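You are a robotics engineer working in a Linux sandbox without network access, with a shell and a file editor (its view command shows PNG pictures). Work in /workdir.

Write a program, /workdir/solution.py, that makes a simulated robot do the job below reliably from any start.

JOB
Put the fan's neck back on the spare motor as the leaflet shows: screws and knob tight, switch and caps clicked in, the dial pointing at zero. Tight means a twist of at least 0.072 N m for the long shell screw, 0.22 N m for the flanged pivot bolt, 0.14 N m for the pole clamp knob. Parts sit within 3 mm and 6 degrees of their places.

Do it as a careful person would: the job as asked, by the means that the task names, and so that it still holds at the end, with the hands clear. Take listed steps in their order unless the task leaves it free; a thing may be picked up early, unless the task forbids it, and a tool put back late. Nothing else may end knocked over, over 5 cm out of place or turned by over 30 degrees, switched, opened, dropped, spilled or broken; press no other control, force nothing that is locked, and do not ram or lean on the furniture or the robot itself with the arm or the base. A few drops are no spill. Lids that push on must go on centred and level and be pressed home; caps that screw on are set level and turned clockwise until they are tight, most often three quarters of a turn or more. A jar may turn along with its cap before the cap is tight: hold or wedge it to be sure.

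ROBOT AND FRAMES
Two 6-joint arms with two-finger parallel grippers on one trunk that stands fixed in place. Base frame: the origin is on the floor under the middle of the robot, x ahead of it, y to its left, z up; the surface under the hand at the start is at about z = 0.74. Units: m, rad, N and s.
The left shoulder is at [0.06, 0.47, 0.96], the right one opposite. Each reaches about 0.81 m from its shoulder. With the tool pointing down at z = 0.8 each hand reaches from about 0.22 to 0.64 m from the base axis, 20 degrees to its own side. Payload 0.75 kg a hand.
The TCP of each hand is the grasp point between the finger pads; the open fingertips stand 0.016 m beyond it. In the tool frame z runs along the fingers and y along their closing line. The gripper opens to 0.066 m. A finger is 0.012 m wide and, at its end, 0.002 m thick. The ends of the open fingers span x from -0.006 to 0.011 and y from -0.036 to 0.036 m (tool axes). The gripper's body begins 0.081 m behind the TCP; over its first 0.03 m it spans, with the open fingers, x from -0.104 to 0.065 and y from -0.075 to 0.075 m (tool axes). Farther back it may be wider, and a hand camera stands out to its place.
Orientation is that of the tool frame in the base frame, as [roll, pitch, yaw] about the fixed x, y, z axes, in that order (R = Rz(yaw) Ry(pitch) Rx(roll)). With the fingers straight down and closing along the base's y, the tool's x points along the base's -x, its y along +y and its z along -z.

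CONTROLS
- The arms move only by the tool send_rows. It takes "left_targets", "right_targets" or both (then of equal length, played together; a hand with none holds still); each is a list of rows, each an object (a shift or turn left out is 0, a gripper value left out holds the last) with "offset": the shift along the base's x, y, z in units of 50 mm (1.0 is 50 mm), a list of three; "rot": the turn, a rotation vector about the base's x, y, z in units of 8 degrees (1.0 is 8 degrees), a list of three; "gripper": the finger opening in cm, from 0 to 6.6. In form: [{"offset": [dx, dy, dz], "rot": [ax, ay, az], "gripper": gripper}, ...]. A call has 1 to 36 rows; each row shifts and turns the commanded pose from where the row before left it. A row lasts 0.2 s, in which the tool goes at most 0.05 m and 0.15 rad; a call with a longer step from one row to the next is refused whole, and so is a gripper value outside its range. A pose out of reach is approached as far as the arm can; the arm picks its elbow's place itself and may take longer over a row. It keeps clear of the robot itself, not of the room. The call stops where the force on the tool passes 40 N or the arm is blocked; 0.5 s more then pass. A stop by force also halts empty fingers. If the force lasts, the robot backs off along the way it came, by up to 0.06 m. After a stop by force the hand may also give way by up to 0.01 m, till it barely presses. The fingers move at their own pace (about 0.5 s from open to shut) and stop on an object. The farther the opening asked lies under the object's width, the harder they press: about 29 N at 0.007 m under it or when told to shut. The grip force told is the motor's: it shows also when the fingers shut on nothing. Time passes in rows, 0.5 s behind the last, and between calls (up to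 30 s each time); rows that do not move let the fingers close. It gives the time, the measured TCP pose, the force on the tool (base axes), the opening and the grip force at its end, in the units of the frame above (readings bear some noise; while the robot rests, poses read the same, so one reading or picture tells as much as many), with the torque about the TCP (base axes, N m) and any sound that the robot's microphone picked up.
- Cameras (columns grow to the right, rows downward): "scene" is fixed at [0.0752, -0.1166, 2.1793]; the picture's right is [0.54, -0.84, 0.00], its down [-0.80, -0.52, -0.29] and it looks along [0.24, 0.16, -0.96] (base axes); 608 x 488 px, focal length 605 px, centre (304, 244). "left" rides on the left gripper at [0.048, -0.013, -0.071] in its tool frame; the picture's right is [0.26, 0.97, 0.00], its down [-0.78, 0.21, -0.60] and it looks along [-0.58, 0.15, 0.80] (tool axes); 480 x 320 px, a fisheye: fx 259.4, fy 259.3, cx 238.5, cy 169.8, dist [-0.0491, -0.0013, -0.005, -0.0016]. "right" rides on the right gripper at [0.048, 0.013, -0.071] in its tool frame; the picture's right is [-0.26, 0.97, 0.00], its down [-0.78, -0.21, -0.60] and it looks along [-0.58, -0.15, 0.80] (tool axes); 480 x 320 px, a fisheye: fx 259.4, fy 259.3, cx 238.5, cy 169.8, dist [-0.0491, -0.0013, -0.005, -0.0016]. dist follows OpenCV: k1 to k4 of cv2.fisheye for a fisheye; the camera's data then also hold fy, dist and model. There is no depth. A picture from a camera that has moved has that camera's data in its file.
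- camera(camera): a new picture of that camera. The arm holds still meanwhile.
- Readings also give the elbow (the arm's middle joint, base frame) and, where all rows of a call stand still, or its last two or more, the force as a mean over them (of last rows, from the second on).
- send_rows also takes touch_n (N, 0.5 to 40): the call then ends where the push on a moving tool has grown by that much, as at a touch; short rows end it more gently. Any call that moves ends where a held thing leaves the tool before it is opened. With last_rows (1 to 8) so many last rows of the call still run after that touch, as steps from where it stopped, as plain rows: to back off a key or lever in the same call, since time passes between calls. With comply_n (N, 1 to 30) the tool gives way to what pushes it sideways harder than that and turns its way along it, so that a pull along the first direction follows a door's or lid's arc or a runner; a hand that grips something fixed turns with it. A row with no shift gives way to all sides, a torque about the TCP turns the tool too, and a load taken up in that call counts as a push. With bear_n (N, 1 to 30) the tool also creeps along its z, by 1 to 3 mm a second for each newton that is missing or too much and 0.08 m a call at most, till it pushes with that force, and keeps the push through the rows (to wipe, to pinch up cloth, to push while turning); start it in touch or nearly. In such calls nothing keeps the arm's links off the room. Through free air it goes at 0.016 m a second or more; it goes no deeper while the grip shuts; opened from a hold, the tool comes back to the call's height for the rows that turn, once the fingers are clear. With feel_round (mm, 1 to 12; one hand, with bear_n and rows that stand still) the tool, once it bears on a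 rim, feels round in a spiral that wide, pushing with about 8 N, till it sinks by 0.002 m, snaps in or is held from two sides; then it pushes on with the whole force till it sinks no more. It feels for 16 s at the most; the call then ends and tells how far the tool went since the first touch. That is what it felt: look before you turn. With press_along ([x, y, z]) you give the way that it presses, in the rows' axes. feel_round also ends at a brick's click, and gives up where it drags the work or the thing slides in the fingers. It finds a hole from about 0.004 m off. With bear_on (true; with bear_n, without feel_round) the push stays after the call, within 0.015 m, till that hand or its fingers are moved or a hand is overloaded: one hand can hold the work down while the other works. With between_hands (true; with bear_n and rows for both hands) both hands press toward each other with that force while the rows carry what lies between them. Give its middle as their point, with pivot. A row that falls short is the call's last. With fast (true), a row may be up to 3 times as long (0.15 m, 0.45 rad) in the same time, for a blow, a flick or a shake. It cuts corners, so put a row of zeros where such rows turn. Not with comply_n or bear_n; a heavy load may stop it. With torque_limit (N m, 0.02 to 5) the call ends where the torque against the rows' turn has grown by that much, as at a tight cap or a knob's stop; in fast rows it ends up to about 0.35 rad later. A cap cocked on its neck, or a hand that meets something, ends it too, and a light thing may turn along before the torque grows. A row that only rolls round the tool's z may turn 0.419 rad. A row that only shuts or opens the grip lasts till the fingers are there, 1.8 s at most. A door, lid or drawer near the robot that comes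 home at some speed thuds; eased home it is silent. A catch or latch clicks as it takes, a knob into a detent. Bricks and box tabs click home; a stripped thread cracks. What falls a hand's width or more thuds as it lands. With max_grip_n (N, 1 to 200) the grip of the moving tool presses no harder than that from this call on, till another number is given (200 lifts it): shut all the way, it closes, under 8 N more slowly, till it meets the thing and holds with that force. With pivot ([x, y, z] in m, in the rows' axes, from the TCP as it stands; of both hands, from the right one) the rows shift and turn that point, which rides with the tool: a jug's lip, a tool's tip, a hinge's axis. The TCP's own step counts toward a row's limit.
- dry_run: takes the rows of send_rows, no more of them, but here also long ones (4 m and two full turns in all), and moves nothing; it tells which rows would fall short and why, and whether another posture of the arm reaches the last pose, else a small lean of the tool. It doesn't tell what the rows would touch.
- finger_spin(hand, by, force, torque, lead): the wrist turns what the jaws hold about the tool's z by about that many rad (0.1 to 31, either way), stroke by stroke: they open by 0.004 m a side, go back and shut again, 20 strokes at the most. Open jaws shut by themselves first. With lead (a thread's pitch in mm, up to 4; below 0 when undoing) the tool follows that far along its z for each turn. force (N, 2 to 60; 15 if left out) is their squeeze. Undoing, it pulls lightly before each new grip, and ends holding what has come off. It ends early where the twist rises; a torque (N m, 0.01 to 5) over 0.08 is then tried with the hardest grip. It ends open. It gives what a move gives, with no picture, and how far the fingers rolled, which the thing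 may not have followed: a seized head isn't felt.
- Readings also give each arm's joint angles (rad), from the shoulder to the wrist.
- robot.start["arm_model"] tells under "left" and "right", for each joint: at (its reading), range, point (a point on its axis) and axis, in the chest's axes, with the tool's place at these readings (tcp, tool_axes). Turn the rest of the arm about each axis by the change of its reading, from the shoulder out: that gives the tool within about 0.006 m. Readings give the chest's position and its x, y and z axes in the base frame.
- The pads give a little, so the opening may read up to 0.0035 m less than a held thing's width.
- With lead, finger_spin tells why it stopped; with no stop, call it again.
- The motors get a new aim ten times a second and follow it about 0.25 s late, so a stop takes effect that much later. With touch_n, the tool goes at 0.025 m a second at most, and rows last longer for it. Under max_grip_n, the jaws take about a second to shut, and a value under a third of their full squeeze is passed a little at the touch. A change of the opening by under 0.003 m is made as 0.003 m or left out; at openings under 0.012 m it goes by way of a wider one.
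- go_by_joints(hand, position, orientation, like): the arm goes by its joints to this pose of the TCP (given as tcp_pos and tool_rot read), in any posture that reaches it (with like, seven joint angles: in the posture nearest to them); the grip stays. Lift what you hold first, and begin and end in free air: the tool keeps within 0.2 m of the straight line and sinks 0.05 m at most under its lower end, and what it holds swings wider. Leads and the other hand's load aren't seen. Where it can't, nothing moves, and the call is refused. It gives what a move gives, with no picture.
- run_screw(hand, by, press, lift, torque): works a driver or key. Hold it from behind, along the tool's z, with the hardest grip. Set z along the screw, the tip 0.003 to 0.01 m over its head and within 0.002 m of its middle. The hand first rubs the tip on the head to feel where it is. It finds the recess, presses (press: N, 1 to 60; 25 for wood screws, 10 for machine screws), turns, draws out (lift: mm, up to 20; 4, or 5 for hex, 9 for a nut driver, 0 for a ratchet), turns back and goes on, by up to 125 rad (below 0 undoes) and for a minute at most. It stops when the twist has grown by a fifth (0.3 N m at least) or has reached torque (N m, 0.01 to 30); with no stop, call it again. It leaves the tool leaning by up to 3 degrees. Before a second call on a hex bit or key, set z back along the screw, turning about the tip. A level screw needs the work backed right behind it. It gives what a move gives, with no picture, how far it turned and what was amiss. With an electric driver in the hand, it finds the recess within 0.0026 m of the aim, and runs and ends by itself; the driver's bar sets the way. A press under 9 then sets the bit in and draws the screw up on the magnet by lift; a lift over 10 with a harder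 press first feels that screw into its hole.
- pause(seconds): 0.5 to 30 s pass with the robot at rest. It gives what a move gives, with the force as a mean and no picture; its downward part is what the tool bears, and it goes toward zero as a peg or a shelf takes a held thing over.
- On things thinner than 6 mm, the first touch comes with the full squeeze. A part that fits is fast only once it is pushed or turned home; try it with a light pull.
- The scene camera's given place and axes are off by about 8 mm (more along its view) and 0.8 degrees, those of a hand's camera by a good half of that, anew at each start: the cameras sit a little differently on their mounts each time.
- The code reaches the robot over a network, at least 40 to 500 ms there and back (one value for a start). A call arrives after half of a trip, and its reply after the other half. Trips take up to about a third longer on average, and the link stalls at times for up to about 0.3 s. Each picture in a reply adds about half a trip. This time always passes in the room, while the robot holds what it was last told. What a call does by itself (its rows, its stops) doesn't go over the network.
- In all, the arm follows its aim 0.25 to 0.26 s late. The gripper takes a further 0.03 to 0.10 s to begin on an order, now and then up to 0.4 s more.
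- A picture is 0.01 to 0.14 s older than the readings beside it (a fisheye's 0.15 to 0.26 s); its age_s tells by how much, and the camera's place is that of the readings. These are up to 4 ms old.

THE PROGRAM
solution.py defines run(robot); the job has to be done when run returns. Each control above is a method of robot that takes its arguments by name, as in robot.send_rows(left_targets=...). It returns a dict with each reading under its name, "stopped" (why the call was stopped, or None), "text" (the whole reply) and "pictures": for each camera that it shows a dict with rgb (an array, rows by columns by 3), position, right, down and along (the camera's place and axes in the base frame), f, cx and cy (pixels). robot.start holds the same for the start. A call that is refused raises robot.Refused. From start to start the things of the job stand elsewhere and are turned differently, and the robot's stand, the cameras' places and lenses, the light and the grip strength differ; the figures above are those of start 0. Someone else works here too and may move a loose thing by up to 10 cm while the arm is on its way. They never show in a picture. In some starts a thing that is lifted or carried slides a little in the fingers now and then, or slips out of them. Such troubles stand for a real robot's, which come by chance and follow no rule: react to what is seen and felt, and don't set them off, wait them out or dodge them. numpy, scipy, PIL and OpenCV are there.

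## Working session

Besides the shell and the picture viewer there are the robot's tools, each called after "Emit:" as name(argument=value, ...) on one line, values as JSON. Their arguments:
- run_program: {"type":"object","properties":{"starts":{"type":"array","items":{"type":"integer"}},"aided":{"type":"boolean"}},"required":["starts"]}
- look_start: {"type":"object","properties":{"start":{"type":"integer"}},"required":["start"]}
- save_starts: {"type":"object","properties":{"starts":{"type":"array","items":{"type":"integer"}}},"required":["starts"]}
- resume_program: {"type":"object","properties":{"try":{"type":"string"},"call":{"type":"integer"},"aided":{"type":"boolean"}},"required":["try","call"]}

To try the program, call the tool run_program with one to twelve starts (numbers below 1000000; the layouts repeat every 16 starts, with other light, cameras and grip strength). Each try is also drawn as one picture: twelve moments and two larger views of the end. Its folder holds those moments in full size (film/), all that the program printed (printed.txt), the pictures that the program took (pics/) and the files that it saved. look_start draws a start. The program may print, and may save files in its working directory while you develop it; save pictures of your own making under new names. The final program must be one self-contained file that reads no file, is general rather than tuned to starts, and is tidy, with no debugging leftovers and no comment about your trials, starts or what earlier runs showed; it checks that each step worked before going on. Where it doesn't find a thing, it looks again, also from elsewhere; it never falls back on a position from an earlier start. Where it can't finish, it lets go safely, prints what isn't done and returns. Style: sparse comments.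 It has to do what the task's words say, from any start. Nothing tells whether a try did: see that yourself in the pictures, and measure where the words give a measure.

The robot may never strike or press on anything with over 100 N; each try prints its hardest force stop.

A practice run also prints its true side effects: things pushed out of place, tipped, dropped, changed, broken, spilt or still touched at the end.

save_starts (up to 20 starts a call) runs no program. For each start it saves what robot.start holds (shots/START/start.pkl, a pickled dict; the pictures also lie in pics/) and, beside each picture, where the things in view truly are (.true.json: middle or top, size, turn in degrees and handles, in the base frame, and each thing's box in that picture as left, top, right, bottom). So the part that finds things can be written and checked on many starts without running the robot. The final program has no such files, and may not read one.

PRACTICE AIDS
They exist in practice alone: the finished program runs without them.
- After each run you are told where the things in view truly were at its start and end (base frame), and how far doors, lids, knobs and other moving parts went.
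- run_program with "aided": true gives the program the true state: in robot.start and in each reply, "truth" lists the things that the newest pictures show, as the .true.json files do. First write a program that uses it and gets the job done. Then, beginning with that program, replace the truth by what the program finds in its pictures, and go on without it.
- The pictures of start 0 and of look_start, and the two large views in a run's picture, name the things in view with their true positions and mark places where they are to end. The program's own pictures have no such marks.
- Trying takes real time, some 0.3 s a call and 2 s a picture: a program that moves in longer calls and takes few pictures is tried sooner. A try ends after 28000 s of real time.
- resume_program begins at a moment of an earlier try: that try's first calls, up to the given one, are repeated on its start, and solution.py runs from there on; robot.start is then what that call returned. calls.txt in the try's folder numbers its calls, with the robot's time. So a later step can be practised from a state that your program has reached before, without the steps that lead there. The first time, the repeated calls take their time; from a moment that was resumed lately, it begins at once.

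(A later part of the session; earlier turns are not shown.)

```bash
cd /workdir; cat dev/hooks.py; cat dev/lib.py
```

```text
import pickle,time,os,traceback,re
np.set_printoptions(linewidth=220,suppress=True,precision=1)
cv2.setNumThreads(1)
class Spy:
    def __init__(s,r,n=0): s.r=r; s.start=r.start; s.Refused=r.Refused; s.n=n; s.last=r.start; s.truth=r.start.get('truth'); s.f=open('calls.pkl','wb'); pickle.dump((n,'start',{},r.start),s.f)
    def merge(s,new):
        if new: s.truth=[t for t in s.truth or [] if t['name'] not in [u['name'] for u in new]]+list(new)
    def __getattr__(s,name):
        if name.startswith('__'): raise AttributeError(name)
        def call(**k):
            if time.time()-T0>CFG.get('limit',2400) or s.n-CFG.get('mark',s.n)>CFG.get('calls',260): raise SystemExit('limit')
            r=getattr(s.r,name)(**k); s.n+=1; s.merge(r.get('truth'))
            pickle.dump((s.n,name,k,{a:b for a,b in r.items() if a!='truth' or name=='camera'}),s.f)
            if 'clock' in r:
                s.last=r; t=[l for l in r['text'].split('\n') if l and not re.match(r'(head pan|left_|right_|chest|clock|truth|stops so|left joints allow|right joints allow)',l)]
                if t: say('TEXT',*t)
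            return r
        return call
LOGF=None; SPY=None; JOB=None; T0=time.time()
def fmt(v): return ','.join('%.1f'%x for x in np.ravel(v))
def say(*w):
    print(SPY.n,'%.0fs'%SPY.last['clock'],*[fmt(x) if isinstance(x,np.ndarray) else '%.2f'%x if isinstance(x,float) else x for x in w],file=LOGF,flush=True)
def crop(p,part,T,name,others=()):
    X=apply(inv(p.T)@T,part.shape.middle[None]); k=min(6,150/(max(part.shape.radius*1.1,0.03)/norm(X)*260)); c=p.project(X)[0]
    M=np.array([[-k,0,150+k*c[0]],[0,-k,150+k*c[1]]]); im=cv2.warpAffine(p.rgb[:,:,::-1].copy(),M,(300,300),flags=cv2.INTER_CUBIC); E=p.visible(part.shape,T,list(others),3)
    for q in (p.trace(E,T)[0]@M[:,:2].T+M[:,2] if len(E) else ()): cv2.circle(im,tuple(np.round(q*8).astype(int)),5,(255,255,0),-1,cv2.LINE_AA,3)
    cv2.putText(im,'%d %s'%(SPY.n,name),(3,14),0,0.5,(0,255,0),1); cv2.imwrite('ov/%04d_%s.jpg'%(SPY.n,name.replace(' ','_')),im)
def true_of(part):
    if not SPY.truth: return None
    if part is JOB.driver: return [t for t in SPY.truth if 'driver' in t['name']]
    key=[k for k,p in JOB.parts.items() if p is part][0]; c=[t for t in SPY.truth if NAMES.get(t['name'],'screw' if 'shell screw' in t['name'] else '')==key.rstrip('12')]
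    return c
def off_truth(part,T):
    c=true_of(part)
    if not c: return ''
    m=apply(true_bench(SPY.truth)@inv(JOB.bench.T)@T,part.shape.middle); t=min(c,key=lambda t:norm(m-t['centre']))
    return 'est-true %s tilt %.0f/%s yaw %.0f/%s'%(fmt((m-t['centre'])*1000),angle(T[:3,2],EZ),t['tilt'],heading(T[:3,0]),t['yaw'])
def note(what,*a):
    if what in('refine','grasp'):
        part,pics,fit=a[:3]; T=a[3] if len(a)>3 else part.T; m=part.shape.middle
        say(what,part.name,'n',fit.count,'score',fit.score,'moved',(apply(fit.T,m)-apply(T,m))*1000,rotvec(fit.T[:3,:3]@T[:3,:3].T)/DEG,off_truth(part,fit.T),*a[4:])
        crop(pics[-1],part,fit.T,what+' '+part.name,JOB.things(part))
    elif what in('settled','gripped','sink','press','inserted'):
        arm,T,pt=a; d=apply(arm.tool,pt)-apply(T,pt); j=arm.jacobian(arm.q,pt)[:3,1]
        if what=='settled': d[:2]-=j[:2]/j[2]*d[2]
        if what in('sink','press'): return print('   %s %s Fz%.0f;'%(what[0],fmt(d*1000) if what=='sink' else '%.1f'%((arm.tool[2,3]-TABLE)*1000),arm.force[2]),end='',file=LOGF)
        say(what,d*1000,'rot',rotvec(arm.tool[:3,:3]@T[:3,:3].T)/DEG,'F',arm.force,'w %.1f z %.1f'%(arm.width*1000,(arm.tool[2,3]-TABLE)*1000))
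    elif what=='shot': CFG.get('extra') and crop(a[0].picture(),a[1],a[1].T,'shot '+a[1].name,JOB.things(a[1]))
    elif what in('found','fingers','screw'): pass
    elif what=='route':
        part,take,stops=a; say(what,part.name,float(take.cost),*([take.arm.side,'via' if stops else 'direct','tilt %.0f slope %.0f w %.0f open %.0f'%(angle(take.tool[:3,2],-EZ),take.tool[2,1]/DEG,part.widths[take.grip]*1e3,take.opening*1e3)] if take.arm else []))
    elif what=='key': CFG['key']=a[0]
    elif what=='snapshot': snapshot(a[0])
    elif what=='stroke':
        arm,pt=a[:2]; a=(0,*a); key=CFG['key']; part=JOB.parts[key]; c=true_of(part); t=min(c,key=lambda t:norm((true_bench(SPY.truth)@inv(JOB.bench.T)@part.T)[:3,3]-t['centre'])) if c else {}
        say(what,'q5 %.2f w %.1f Fz %.0f'%(arm.q[5],arm.width*1000,arm.force[2]),(apply(arm.tool,pt)-apply(JOB.seat_of(key),EZ*SEATS[key].thread.head))*1000,'tw %.2f'%arm.twist(),t.get('centre'),t.get('yaw'),*[' '.join('%d'%round(x) for x in v) for v in a[3:]])
    elif what=='picture':
        arm=a[0]
        if CFG.get('extra') and arm.held is not None:
            p=arm.picture(); crop(p,arm.held,arm.tool@arm.grasp,'at '+arm.held.name,JOB.things()); say('held',off_truth(arm.held,arm.tool@arm.grasp))
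    else: say(what,*a)
ARMKEYS=('errors','doubt','sightings','aim','way','lag','grasp','span')
def snapshot(key):
    J=JOB; pickle.dump(dict(n=SPY.n,start=SPY.start,truth=SPY.truth,bench=J.bench.T,driver=J.driver.T,memo=(J.meeting,J.collar_grip,{k:p.wound for k,p in J.parts.items()}),leaflet=J.leaflet.T,busy=J.arms.index(J.busy or J.arms[0]),parts={k:(p.T,p.sure,p.fitted) for k,p in J.parts.items()},arms=[{k:getattr(a,k) for k in ARMKEYS} for a in J.arms],held=[[k for k,p in dict(J.parts,driver=J.driver).items() if p is a.held] for a in J.arms]),open('state_%s.pkl'%key,'wb'))
    CFG['mark']=SPY.n; say('STEP',key,'real %.0f cpu %.0f'%(time.time()-T0,time.process_time()))
def _locked(old):
    import fcntl,ctypes
    def new(self,pictures,*a):
        with open('/tmp/locate%d.lock'%(os.getpid()%2),'w') as f:
            fcntl.flock(f,fcntl.LOCK_EX); r=old(self,pictures,*a)
            for p in (pictures if isinstance(pictures,list) else a[0]): p.maps={}
            ctypes.CDLL(None).malloc_trim(0); return r
    return new
for _n in('locate','register'): setattr(Search,_n,_locked(getattr(Search,_n)))
def begin(robot):
    global LOGF,SPY,JOB
    CFG.update(CFG.get('by',{}).get(int(os.getcwd().split('start')[-1].split('_')[0]),{}))
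    os.makedirs('ov',exist_ok=True); LOGF=open('log.txt','w'); SPY=Spy(robot)
    if CFG.get('state'):
        S=pickle.load(open('/workdir/runs/%s/state_%s.pkl'%CFG['state'],'rb')); SPY.start=S['start']; SPY.n=S['n']; SPY.truth=S.get('truth'); SPY.merge(robot.start.get('truth'))
    JOB=Job(SPY)
    if CFG.get('state'):
        JOB.bench.T=S['bench']; JOB.driver.T=S.get('driver',JOB.bench.T@DRIVER_HOLE)
        JOB.leaflet.T,JOB.leaflet.sure,JOB.busy=S['leaflet'],True,JOB.arms[S['busy']]
        for k,v in S['parts'].items(): JOB.parts[k].T,JOB.parts[k].sure,JOB.parts[k].fitted=v
        for a,d in zip(JOB.arms,S['arms']): a.__dict__.update(d); a.read(robot.start)
        for a,h in zip(JOB.arms,S['held']): a.held=dict(JOB.parts,driver=JOB.driver)[h[0]] if h else None
        if len(S.get('memo') or ())==3:
            JOB.meeting,JOB.collar_grip,w=S['memo']
            for k in w: JOB.parts[k].wound=w[k]
    return JOB
def run(robot):
    job=begin(robot)
    try: main(job)
    except (Exception,SystemExit): say(traceback.format_exc()); print(traceback.format_exc()[-200:])
    snapshot('end'); SPY.f.close()
import glob,re,sys,time,pickle,json,os
sys.path.insert(0,'/workdir/dev')
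def source(): return re.sub(r'~(?=-?\d)','',''.join(open(f).read() for f in sorted(glob.glob('/workdir/src/[a-y]_*.py'))))
open('/tmp/built.py','w').write(source()); exec(compile(source(),'/tmp/built.py','exec'))
def note(*a): pass
from tl import ld,tagged,grid,lab,show
np.set_printoptions(linewidth=220,suppress=True,precision=2)
class Stub:
    class Refused(Exception): pass
    def __init__(s,start): s.start=start; s.next=None
    def camera(s,camera): return {'pictures':{camera:s.next}}
def replay(arm,d):
    arm.robot.next=d; arm.width=d['read'][arm.side+'_width']; return arm.picture()
def overlay(p,items,k=2,crop=None,size=None,others=()):
    uv=[p.trace(p.visible(sh,T,[it for j,it in enumerate(items) if j!=i]+list(others),1.5 if k>4 else 3),T)[0] for i,(sh,T) in enumerate(items)]
    uv=np.vstack(uv) if uv else np.zeros((0,2))
    H,W=p.rgb.shape[:2]; c=np.array([(W-1)/2,(H-1)/2]) if crop is None else np.array(crop); size=size or (int(W*k),int(H*k))
    M=np.array([[-k,0,size[0]/2+k*c[0]],[0,-k,size[1]/2+k*c[1]]],float)
    im=cv2.warpAffine(p.rgb[:,:,::-1].copy(),M,size,flags=cv2.INTER_CUBIC)
    for q in uv@M[:,:2].T+M[:,2]: cv2.circle(im,tuple(np.round(q*8).astype(int)),6,(255,255,0),-1,cv2.LINE_AA,3)
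    return im
exec(open('/workdir/dev/aid.py').read())
def shot(s):
    d=pickle.load(open(f'/workdir/shots/{s}/start.pkl','rb')); T={}
    for k in ('scene','left','right'):
        for t in json.load(open(f'/workdir/shots/{s}/pics/000_{k}.true.json'))['things']: T[t['name']]=t
    return d,list(T.values())
def calls(run):
    if not os.path.exists(glob.glob('/workdir/runs/'+run)[0]+'/calls.pkl'): return []
    f=open(glob.glob('/workdir/runs/'+run)[0]+'/calls.pkl','rb'); L=[]
    try:
        while True: L.append(pickle.load(f))
    except (EOFError,pickle.UnpicklingError): return L
def world(run,key='end'):
    """Job with the calibration of a snapshot, and all pictures of the run by call number."""
    d=glob.glob('/workdir/runs/'+run)[0]; S=pickle.load(open(f'{d}/state_{key}.pkl','rb')); job=Job(Stub(S['start'])); job.bench.T=S['bench']
    for k,v in S['parts'].items(): job.parts[k].T,job.parts[k].sure,job.parts[k].fitted=(*v,False)[:3]
    job.leaflet.T=S.get('leaflet'); job.driver.T=S.get('driver',job.bench.T@DRIVER_HOLE); job.truth=S.get('truth')
    for a,x in zip(job.arms,S['arms']): a.__dict__.update(x)
    P={}
    for n,name,k,r in calls(run):
        if name=='camera' and k['camera']!='scene':
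            a=job.arms[k['camera']=='right']; a.read(last); a.robot.next=r['pictures'][a.side]; P[n]=a.picture(); P[n].truth=r.get('truth')
        elif 'clock' in r: last=r
    return job,P
def zoom(p,X,k,size=(700,700),items=(),others=()): return overlay(p,list(items),k,p.project(apply(inv(p.T),np.array(X))),size,others)
def rec(s):
    job,P=world(f'02[12]_start{s}'); job.truth=pickle.load(open(glob.glob(f'/workdir/runs/02[12]_start{s}')[0]+'/state_end.pkl','rb'))['truth']; return job,list(P.values())
def cases(run,what=None):
    """Yields (job in the recorded state, case, latest picture of the arm)."""
    L=calls(run); job=Job(Stub(L[0][3])); pics={}
    for n,name,k,r in L:
        if name=='camera': pics[n]=(k['camera'],r['pictures'][k['camera']],last,r.get('truth'))
        elif 'clock' in r: last=r
    def pic(n):
        side,d,last,tr=pics[n]; a=job.arms[side=='right']; a.read(last); a.robot.next=d; p=a.picture(); p.truth=tr; p.n=n
        if a.held is not None: p.blockers.append((a.held.shape,inv(a.eye(None))@a.grasp))
        return p
    job.pic,job.pics=pic,pics; job.s=int(run.split('start')[1])
    for c in pickle.load(open(f'/workdir/cases/{run}.pkl','rb')):
        if what and c['what'] not in what: continue
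        job.bench.T,job.driver.T,job.leaflet.T=c['bench'],c['driver'],c['leaflet']
        for k,v in c['parts'].items(): job.parts[k].T,job.parts[k].sure,job.parts[k].fitted=v
        for a,x,h in zip(job.arms,c['arms'],c['held']): a.__dict__.update(x); a.held=dict(job.parts,driver=job.driver)[h[0]] if h else None
        if c['side']: job.busy=job.arms[c['side']=='right']
        c['key']=(c['held'][c['side']=='right'] or [None])[0]
        yield job,c
def truth_err(job,c,key,T):
    part=job.parts[key]; x,y={2:(0,.1),7:(0,.1),8:(0,.1),3:(-.05,.15),6:(-.05,.15),9:(-.05,.15),4:(0,.2),10:(0,-.05),11:(0,.15),12:(0,.05),13:(0,-.1),15:(-.05,.05)}.get(job.s%16,(0,0))
    m=apply(pose([.51+x,.13+y,TABLE])@inv(job.bench.T)@T,part.shape.middle); ts=[t for t in c['truth'] if NAMES.get(t['name'],'screw' if 'shell screw' in t['name'] else '')==key.rstrip('12')]
    t=min(ts,key=lambda t:norm(m-t['centre'])); return (m-t['centre'])*1e3,t
def bare(run):
    """Job and a picture loader for a run of the final build (needs save_starts of that start)."""
    d=glob.glob('/workdir/runs/'+run)[0]; S,truth=shot(int(d.split('start')[-1])); job=Job(Stub(S)); job.truth=truth
    files=[f for f in sorted(glob.glob(d+'/pics/*_[lr]*.json'),key=lambda f:int(os.path.basename(f).split('_')[0])) if '/000_' not in f]
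    def pic(f,width=WIDEST):
        D=json.load(open(f)); D['rgb']=cv2.imread(f[:-4]+'png')[:,:,::-1]; a=job.arms['right' in os.path.basename(f)]
        a.q=a.nominal_joints(frame_of(D)@inv(a.mount)); a.width=width; a.robot.next=D; return a.picture()
    return job,files,pic
```

```bash
cd /workdir; W=170 dev/L 051_start503 "STEP knob" | head -50; grep -n "TROUBLE\|FAILED" runs/051_start507/log.txt runs/051_start515/log.txt | cut -c1-200
```

```text
1180 1810s STEP knob real 2133 cpu 100
1180 1810s route clamp knob 8.36 right via tilt 55 slope 16 w 30 open 43
1185 1826s refine clamp knob n 68 score 0.58 moved 1.5,-0.3,0.3 0.1,-0.2,-1.1 
1190 1832s gripped -0.6,0.6,-0.3 rot 0.4,0.2,-0.3 F 3.0,3.6,-1.3 w 51.9 z 91.1
1197 1840s gripped -2.3,0.1,-3.1 rot -0.2,0.6,0.1 F -4.9,-6.1,-4.1 w 51.9 z 83.4
1203 1846s gripped -0.2,0.4,-0.2 rot 0.0,-0.1,0.2 F 8.9,9.1,-5.2 w 51.9 z 81.3
1204 1847s gripped 0.1,0.4,0.7 rot 0.2,-0.1,-0.0 F -15.0,-14.9,5.9 w 51.9 z 77.1
1209 1852s gripped -0.4,0.5,-0.1 rot 0.1,0.1,0.0 F 2.4,3.2,-3.6 w 51.9 z 71.3
1213 1856s gripped -0.3,-0.7,0.4 rot -0.2,0.1,-0.2 F 1.9,1.1,-1.1 w 51.9 z 66.9
1215 1859s gripped 0.3,-0.1,0.7 rot 0.1,0.0,0.0 F -6.2,-6.4,0.0 w 51.9 z 62.1
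1222 1866s gripped -0.9,0.5,-0.5 rot 0.2,0.1,-0.1 F 2.2,3.3,-1.7 w 51.9 z 55.9
1223 1867s gripped -0.3,-0.2,0.8 rot 0.1,-0.0,0.1 F -7.2,-6.9,6.3 w 51.9 z 52.2
1229 1874s gripped -0.2,-0.6,-0.6 rot -0.1,0.0,0.1 F 18.9,19.6,-12.4 w 51.9 z 45.8
1234 1879s gripped 0.7,-0.5,0.4 rot 0.1,0.0,-0.4 F -7.3,-7.9,0.0 w 51.9 z 41.8
1241 1887s gripped -0.9,0.7,-1.9 rot 0.3,0.4,0.5 F -8.2,-8.8,5.7 w 31.3 z 29.5
1242 1888s TEXT stopped in row 3 (right hand): the force on the tool passed its limit at 40 N (the readings are from after the stop); the commanded pose is now the measur
1243 1890s TROUBLE the right arm was stopped
1245 1892s TEXT stopped in row 3 (right hand): the force on the tool passed its limit at 40 N (the readings are from after the stop); the commanded pose is now the measur
1246 1893s TROUBLE the right arm was stopped
1248 1895s TEXT stopped in row 3 (right hand): the force on the tool passed its limit at 40 N (the readings are from after the stop); the commanded pose is now the measur
1249 1896s TROUBLE the right arm was stopped
1251 1899s TEXT stopped in row 3 (right hand): the force on the tool passed its limit at 40 N (the readings are from after the stop); the commanded pose is now the measur
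1252 1900s TROUBLE the right arm was stopped
1254 1902s TEXT stopped in row 3 (right hand): the force on the tool passed its limit at 40 N (the readings are from after the stop); the commanded pose is now the measur
1255 1903s TROUBLE the right arm was stopped
1255 1903s FAILED knob the right arm was stopped
1257 1906s TEXT stopped in row 3 (right hand): the force on the tool passed its limit at 40 N (the readings are from after the stop); the commanded pose is now the measur
1258 1907s no withdraw the right arm was stopped
1258 1907s STEP dial real 2198 cpu 105
1258 1907s route dial 0.19 right via tilt 0 slope 0 w 6 open 13
1259 1912s TEXT stopped in row 2 (right hand): the force on the tool passed its limit at 48 N (the readings are from after the stop); the commanded pose is now the measur
1260 1913s TROUBLE the right arm was stopped
1262 1915s TEXT stopped in row 3 (right hand): the force on the tool passed its limit at 40 N (the readings are from after the stop); the commanded pose is now the measur
1263 1916s TROUBLE the right arm was stopped
1265 1918s TEXT stopped in row 3 (right hand): the force on the tool passed its limit at 40 N (the readings are from after the stop); the commanded pose is now the measur
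1266 1919s TROUBLE the right arm was stopped
1268 1922s TEXT stopped in row 3 (right hand): the force on the tool passed its limit at 40 N (the readings are from after the stop); the commanded pose is now the measur
1269 1923s TROUBLE the right arm was stopped
1271 1925s TEXT stopped in row 3 (right hand): the force on the tool passed its limit at 41 N (the readings are from after the stop); the commanded pose is now the measur
1272 1926s TROUBLE the right arm was stopped
1272 1926s FAILED dial the right arm was stopped
1274 1929s TEXT stopped in row 3 (right hand): the force on the tool passed its limit at 40 N (the readings are from after the stop); the commanded pose is now the measur
1275 1930s no withdraw the right arm was stopped
1276 1932s TEXT stopped in row 3 (right hand): the force on the tool passed its limit at 49 N (the readings are from after the stop); the commanded pose is now the measur
1277 1933s STEP end real 2219 cpu 109
runs/051_start507/log.txt:260:1010 1582s TROUBLE the right arm was stopped
runs/051_start515/log.txt:224:819 1133s TROUBLE the right arm was stopped
```

```bash
cd /workdir; sed -n 250,266p runs/051_start507/log.txt | cut -c1-260; echo; sed -n 212,232p runs/051_start515/log.txt | cut -c1-260; ls runs/051_start503 runs/051_start503/film; cat dev/synth.py; cat /tmp/synth1.txt | head -90 | cut -c1-200
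```

```text
   s 1.3,-1.0,6.9 Fz3;   s 0.6,-1.1,4.4 Fz3;   s 0.1,-0.9,2.1 Fz4;   s -0.8,-0.6,2.3 Fz4;   s -0.8,-0.6,2.3 Fz7;   s -0.4,-0.8,2.3 Fz10;921 1446s stroke q5 -2.69 w 9.6 Fz 8 -0.1,0.1,0.2 tw -0.03 None None
   s 1.5,0.1,7.1 Fz3;   s -0.3,0.8,3.1 Fz1;   s -0.5,0.9,2.1 Fz4;   s 0.3,0.6,2.1 Fz8;931 1463s stroke q5 -2.69 w 9.6 Fz 7 0.3,0.6,-0.3 tw -0.03 None None
   s -0.4,0.2,5.5 Fz1;   s -0.3,0.1,4.5 Fz4;   s -1.0,0.0,2.1 Fz2;   s -1.0,0.0,2.1 Fz4;   s -1.0,0.0,2.1 Fz6;   s -1.0,-0.0,1.4 Fz6;   s -1.0,-0.0,1.4 Fz10;944 1484s stroke q5 -2.70 w 9.6 Fz 8 -0.3,0.8,-1.2 tw -0.02 None None
   s 0.0,0.0,5.1 Fz4;   s -0.5,-0.6,2.6 Fz4;   s -0.2,0.1,2.6 Fz5;   s -0.1,0.1,2.2 Fz5;   s -0.1,0.1,2.2 Fz7;   s -0.1,0.1,2.2 Fz9;956 1503s stroke q5 -2.69 w 9.6 Fz 10 -0.0,0.3,-1.7 tw -0.01 None None
   s -0.1,-0.4,4.4 Fz2;   s -0.9,-0.0,2.5 Fz3;   s -0.7,-0.1,1.9 Fz4;   s -0.7,-0.1,1.5 Fz5;   s -0.7,-0.1,1.5 Fz7;   s -0.7,-0.1,1.5 Fz8;   s 0.0,0.0,2.0 Fz10;968 1522s stroke q5 -2.69 w 9.6 Fz 14 0.1,0.2,-3.1 tw -0.01 None None
   s 0.1,-0.8,5.9 Fz3;   s -1.9,-0.1,2.2 Fz2;   s -1.4,0.1,1.7 Fz6;   s -1.4,0.1,1.7 Fz8;977 1539s stroke q5 -2.69 w 9.6 Fz 7 0.2,1.0,-3.2 tw -0.03 None None
982 1547s STEP drive_bolt real 1674 cpu 93
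987 1556s refine screwdriver n 271 score 0.62 moved -0.9,0.6,-0.0 0.1,-0.1,-0.8 
991 1562s gripped 0.7,-0.5,0.2 rot 0.2,0.1,-0.0 F -1.6,0.5,-0.7 w 25.2 z 117.1
   s 0.5,0.1,1.4 Fz-13;   s -0.5,0.9,1.1 Fz-15;   s -0.6,0.6,1.1 Fz-13;   s -0.6,0.6,1.1 Fz-14;   s -0.6,0.6,1.1 Fz-16;   s -1.1,0.4,0.5 Fz-17;   s -0.7,0.5,1.5 Fz-18;   s -0.8,0.4,1.4 Fz-20;   s -0.7,0.5,1.9 Fz-20;   s -0.8,0.3,1.6 Fz-20;   s -1.0,0.2,1.3 Fz-
1010 1582s TROUBLE the right arm was stopped
1019 1593s grasp screwdriver n 378 score 0.48 moved 2.4,-1.9,-1.6 -4.3,-12.3,-4.5 
1022 1600s refine screwdriver n 313 score 0.61 moved 2.8,-1.5,-0.5 0.1,0.1,0.8 
1024 1604s gripped -0.5,-0.4,-0.0 rot 0.1,0.2,-0.1 F -1.4,3.5,1.7 w 29.6 z 216.8
1027 1607s grasp screwdriver n 425 score 0.66 moved -0.1,0.2,1.1 -0.3,0.1,0.5 
1032 1620s grasp screwdriver n 437 score 0.61 moved -0.0,0.0,0.0 -0.0,0.1,-0.3 
1032 1620s refine pivot bolt n 82 score 0.69 moved 0.0,0.2,-0.0 -0.0,-0.0,-0.0 

783 1080s grasp washer n 186 score 0.47 moved 0.0,0.0,-0.1 -0.6,-0.3,-0.0 
789 1086s settled -0.3,0.2,4.1 rot -0.1,-0.3,0.4 F 0.5,-0.5,-3.4 w 26.7 z 101.1
   s 1.1,0.4,5.7 Fz4;   s 0.6,-0.2,3.5 Fz3;   s 0.3,-0.0,2.6 Fz5;   s -0.5,0.3,0.0 Fz3;   s 0.0,0.0,2.5 Fz7;   s 0.2,-0.1,2.5 Fz6;   s 0.0,-0.0,2.2 Fz8;796 1092s inserted -0.4,0.3,0.7 rot 0.2,0.6,0.2 F -5.6,3.1,8.4 w 26.7 z 94.1
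801 1097s refine washer n 197 score 0.58 moved 0.1,0.3,-0.0 0.3,-0.2,0.0 
801 1097s refine washer n 197 score 0.58 moved 0.1,0.4,-0.9 0.8,-5.8,-0.0 
801 1097s STEP bolt real 1416 cpu 86
801 1097s route pivot bolt 11.01 right via tilt 31 slope -21 w 8 open 23
806 1120s refine pivot bolt n 161 score 0.32 moved 1.4,0.4,-0.1 0.8,-0.1,-2.2 
809 1123s settled 0.4,0.3,3.3 rot -0.2,-0.7,0.5 F 14.6,10.5,-6.1 w 29.9 z 30.3
   s -0.2,-0.7,1.9 Fz5;   s 0.0,-0.5,1.9 Fz4;   s -0.4,-0.8,1.2 Fz4;   s -0.2,-0.7,1.2 Fz6;   s 0.2,-0.8,0.2 Fz5;815 1128s gripped 3.4,-3.1,2.4 rot -0.5,-0.4,0.3 F -3.2,-3.0,4.9 w 0.2 z 29.5
817 1130s grasp pivot bolt n 26 score 0.19 moved -1.2,-1.9,-0.1 0.1,-0.2,3.2 
818 1132s TEXT stopped in row 3 (right hand): the force on the tool passed its limit at 62 N (the readings are from after the stop); the commanded pose is now the measured one
819 1133s TROUBLE the right arm was stopped
836 1175s route pivot bolt 2.51 left via tilt 36 slope 0 w 8 open 15
840 1198s refine pivot bolt n 116 score 0.24 moved -0.4,-0.3,0.0 -0.2,-1.0,-2.9 
845 1203s settled -0.2,0.2,4.3 rot -0.0,-0.2,-0.6 F 5.5,-6.2,-3.0 w 24.6 z 34.0
   s 0.8,0.1,2.6 Fz5;   s 1.2,-0.1,2.9 Fz4;   s 0.4,0.6,0.2 Fz5;849 1206s gripped -1.3,0.4,-2.1 rot 0.7,0.1,-0.8 F -16.3,18.4,5.7 w 4.4 z 27.6
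851 1209s grasp pivot bolt n 97 score 0.10 moved 0.4,0.0,0.4 1.2,-0.6,-1.0 
855 1217s settled 1.0,0.9,4.4 rot -0.3,-0.1,-0.0 F -7.7,10.5,4.3 w 4.4 z 32.9
   s 3.2,-1.9,4.2 Fz3;   s 2.8,-1.4,2.6 Fz4;   s 2.6,-1.1,1.6 Fz4;   s 2.6,-1.1,1.8 Fz7;   s 2.6,-1.1,1.8 Fz10;865 1225s refine pivot bolt n 155 score 0.45 moved 5.5,2.1,0.2 -2.6,-2.6,-10.5 
865 1225s route pivot bolt 1.48 left direct tilt 34 slope 4 w 21 open 28
runs/051_start503:
calls.pkl
calls.txt
film
film.png
log.txt
ov
pics
printed.txt
solution.py
state_bolt.pkl
state_bush.pkl
state_cap.pkl
state_capacitor.pkl
state_dial.pkl
state_drive_bolt.pkl
state_drive_screw1.pkl
state_drive_screw2.pkl
state_end.pkl
state_knob.pkl
state_lower.pkl
state_ring.pkl
state_screw1.pkl
state_screw2.pkl
state_sleeve.pkl
state_switch.pkl
state_terminal.pkl
state_turn_bolt.pkl
state_turn_screw1.pkl
state_turn_screw2.pkl
state_upper.pkl
state_washer.pkl

runs/051_start503/film:
00_0s.png
01_53s.png
02_94s.png
03_196s.png
04_315s.png
05_485s.png
06_663s.png
07_914s.png
08_1127s.png
09_1386s.png
10_1624s.png
11_1933s.png
# synth.py first last : kinematic run of the job on made-up layouts
import lib,traceback
from lib import *
LAY=pickle.load(open('/workdir/cases/layouts.pkl','rb')); S0=pickle.load(open('/workdir/runs/050_start400/state_ring.pkl','rb'))
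REACHES=dict(sleeve=.73,knob=.745)
class F: score=.5; count=100
class R(Stub):
    def send_rows(s,**k):
        for side in('left','right'):
            for r in k.get(side+'_targets',[]):
                if 'gripper' in r: s.job.arms[side=='right'].width=r['gripper']/100 or s.job.W
    def go_by_joints(s,**k): pass
def mv(a,aim,reply,mend=True): a.aim=aim; a.q=aim-(a.aim_for(aim,a.way)-aim); a.force=np.zeros(3)
Arm.moved=mv
class Dry(Job):
    W=.02
    def look(s,arm): return None
    def refine(s,*a,**k): return F
    def check_grasp(s,*a): pass
    def check_seat(s,*a): return []
    def seated(s,*a): return True
    def press(s,arm,*a): arm.clicked=True
    def twirl(s,key): return True
    def drive(s,key): s.W=.027; s.wield_driver(); return True
    def regain(s,part): s.log.append('regain')
    def take(s,part,t):
        s.W=part.widths[t.grip]; spare=s.clearance(t.arm,t.arm.joints(t.tool[None]),t.opening,s.things(part))[0]*1e3
        if t.cost>6 or spare<-1: s.log.append('%s:c%.0f sp%.0f b%.1f'%(part.name.split()[-1],t.cost,spare,part.bite(t.tool[None],part.widths[[t.grip]])[0]*1e3))
        s.takes+=1; super().take(part,t)
def make(seed):
    rng=np.random.default_rng(seed); job=Dry(R(S0['start'])); job.robot.job=job; job.log=[]; job.takes=0
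    _,B,_,L=LAY[rng.integers(16)]; job.bench.T,job.leaflet.T,job.driver.T=B,L,B@DRIVER_HOLE
    for a in job.arms: a.q=a.aim=job.parked(a)
    for k,h in SCREW_HOLES.items(): job.parts[k].T=B@h
    for k in 'lower upper switch washer cap dial knob sleeve ring terminal capacitor bolt bush'.split():
        p=job.parts[k]; rel=np.array([apply(inv(b)@T[k],p.shape.middle)[:2] for d,b,T,l in LAY.values()])
        for _ in range(3000):
            i=rng.integers(16); _,b,T,_=LAY[i]
            if k=='knob' and norm((inv(b)@T[k]-KNOB_HOLE)[:3,3])<.005: cand=B@KNOB_HOLE; break
            xy=np.clip(rel[rng.integers(16)]+rng.normal(0,.03,2),rel.min(0)-.005,rel.max(0)+.005); m=apply(B,[*xy,0])
            if m[0]<.235 or min(np.hypot(m[0]-.06,m[1]-y) for y in(.47,-.47))>REACHES.get(k,.69): continue
            rest=turn(EZ,rng.uniform(0,360))@p.resting(T[k]); cand=pose(m-apply(rest,p.shape.middle)*[1,1,0])@rest; pts=apply(cand,p.points)
            if job.distance(pts,[(q.shape,q.T) for q in job.parts.values() if q.T is not None]).min()>.02 and job.distance(pts+.001*EZ,[(job.bench.shape,B),(job.leaflet.shape,L),(job.driver.shape,job.driver.T)]).min()>.004: break
        else: return None
        p.T=cand
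    return job
if __name__=='__main__':
  for seed in (range(int(sys.argv[1]),int(sys.argv[2])) if sys.argv[1]!='=' else map(int,sys.argv[2:])):
    job=make(seed); t0=time.time()
    if job is None: continue
    def note(what,*a):
        if what=='TROUBLE': job.log.append('T:'+str(a[0]))
    lib.note=note
    for k in SEATS:
        try: job.fit_part(k)
        except Exception as e:
            p=job.parts[k]; job.log.append('FAILED %s %s at %s'%(k,e if isinstance(e,Trouble) else traceback.format_exc(),(apply(inv(job.bench.T)@p.T,p.shape.middle)*1e3).round()))
            for a in job.arms: a.held=None; a.q=a.aim=job.parked(a)
            p.T,p.fitted=job.seat_of(k),True; job.driver.T=job.bench.T@DRIVER_HOLE
    print(seed,job.bench.T[:2,3],'takes',job.takes,'%.0fs'%(time.time()-t0),' | '.join(job.log),flush=True)
6 [0.51 0.24] takes 21 92s sleeve:c7 sp1 b10.0
7 [0.46 0.18] takes 20 89s 
8 [0.52 0.29] takes 19 63s 
9 [0.46 0.28] takes 18 70s 
10 [0.52 0.18] takes 20 77s 
11 [0.51 0.24] takes 20 94s bolt:c17 sp-2 b2.5
12 [0.46 0.28] takes 21 63s 
13 [0.51 0.13] takes 21 81s 
14 [0.51 0.24] takes 19 38s 
15 [0.51 0.13] takes 23 84s 
16 [0.5  0.22] takes 24 69s 
17 [0.52 0.29] takes 21 69s T:there is no way to take the clamp knob | regain | T:there is no way to take the clamp knob | regain | knob:c21 sp-2 b2.5
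18 [0.51 0.13] takes 23 60s 
19 [0.46 0.28] takes 19 39s 
20 [0.51 0.13] takes 22 72s 
21 [0.5  0.31] takes 19 41s 
22 [0.52 0.18] takes 20 109s T:there is no way to take the pole sleeve | regain | T:there is no way to take the pole sleeve | regain | T:there is no way to take the pole sleeve | regain | T:there is n
23 [0.51 0.13] takes 23 69s 
24 [0.46 0.28] takes 21 68s 
25 [0.5  0.22] takes 19 48s 
26 [0.5  0.03] takes 18 51s 
27 [0.51 0.13] takes 24 74s 
28 [0.51 0.07] takes 26 92s 
29 [0.51 0.13] takes 22 59s 
30 [0.51 0.13] takes 21 55s 
31 [0.5  0.22] takes 22 54s 
32 [0.51 0.13] takes 23 72s 
33 [0.51 0.13] takes 26 110s 
34 [0.51 0.13] takes 26 83s 
35 [0.51 0.13] takes 21 80s 
36 [0.46 0.28] takes 21 54s 
37 [0.51 0.24] takes 21 65s knob:c17 sp1 b2.5
38 [0.46 0.29] takes 19 44s 
39 [0.46 0.18] takes 19 84s 
40 [0.5  0.22] takes 21 52s 
41 [0.51 0.07] takes 22 57s 
42 [0.51 0.13] takes 21 56s 
43 [0.5  0.22] takes 18 36s 
44 [0.51 0.07] takes 24 59s 
45 [0.51 0.13] takes 22 54s 
46 [0.5  0.22] takes 19 44s 
47 [0.51 0.13] takes 22 58s 
48 [0.51 0.24] takes 17 73s T:there is no way to take the clamp knob | regain | T:there is no way to take the clamp knob | regain | T:there is no way to take the clamp knob | regain | T:there is no wa
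49 [0.51 0.13] takes 20 53s 
50 [0.52 0.18] takes 21 52s bolt:c14 sp0 b2.5
51 [0.46 0.28] takes 19 50s 
52 [0.46 0.18] takes 21 67s 
53 [0.52 0.18] takes 21 35s 
54 [0.5  0.31] takes 18 30s bolt:c8 sp3 b2.5
55 [0.46 0.18] takes 20 50s 
56 [0.51 0.13] takes 22 53s 
57 [0.51 0.13] takes 20 44s 
58 [0.5  0.22] takes 21 42s 
59 [0.52 0.18] takes 21 50s 
60 [0.51 0.24] takes 20 45s 
61 [0.46 0.28] takes 17 32s 
62 [0.51 0.24] takes 19 76s T:there is no way to take the pivot bolt | regain | T:there is no way to take the pivot bolt | regain | T:there is no way to take the pivot bolt | regain | T:there is no wa
63 [0.51 0.24] takes 18 39s 
64 [0.5  0.22] takes 20 44s 
65 [0.51 0.24] takes 20 44s 
66 [0.46 0.18] takes 19 36s 
67 [0.52 0.18] takes 22 48s knob:c6 sp3 b7.0
68 [0.51 0.24] takes 19 34s sleeve:c16 sp-2 b8.5
69 [0.51 0.13] takes 23 51s 
70 [0.51 0.07] takes 25 65s 
71 [0.46 0.18] takes 20 26s 
72 [0.46 0.18] takes 20 55s 
73 [0.5  0.03] takes 19 42s 
74 [0.46 0.29] takes 19 41s 
75 [0.51 0.07] takes 22 51s 
```

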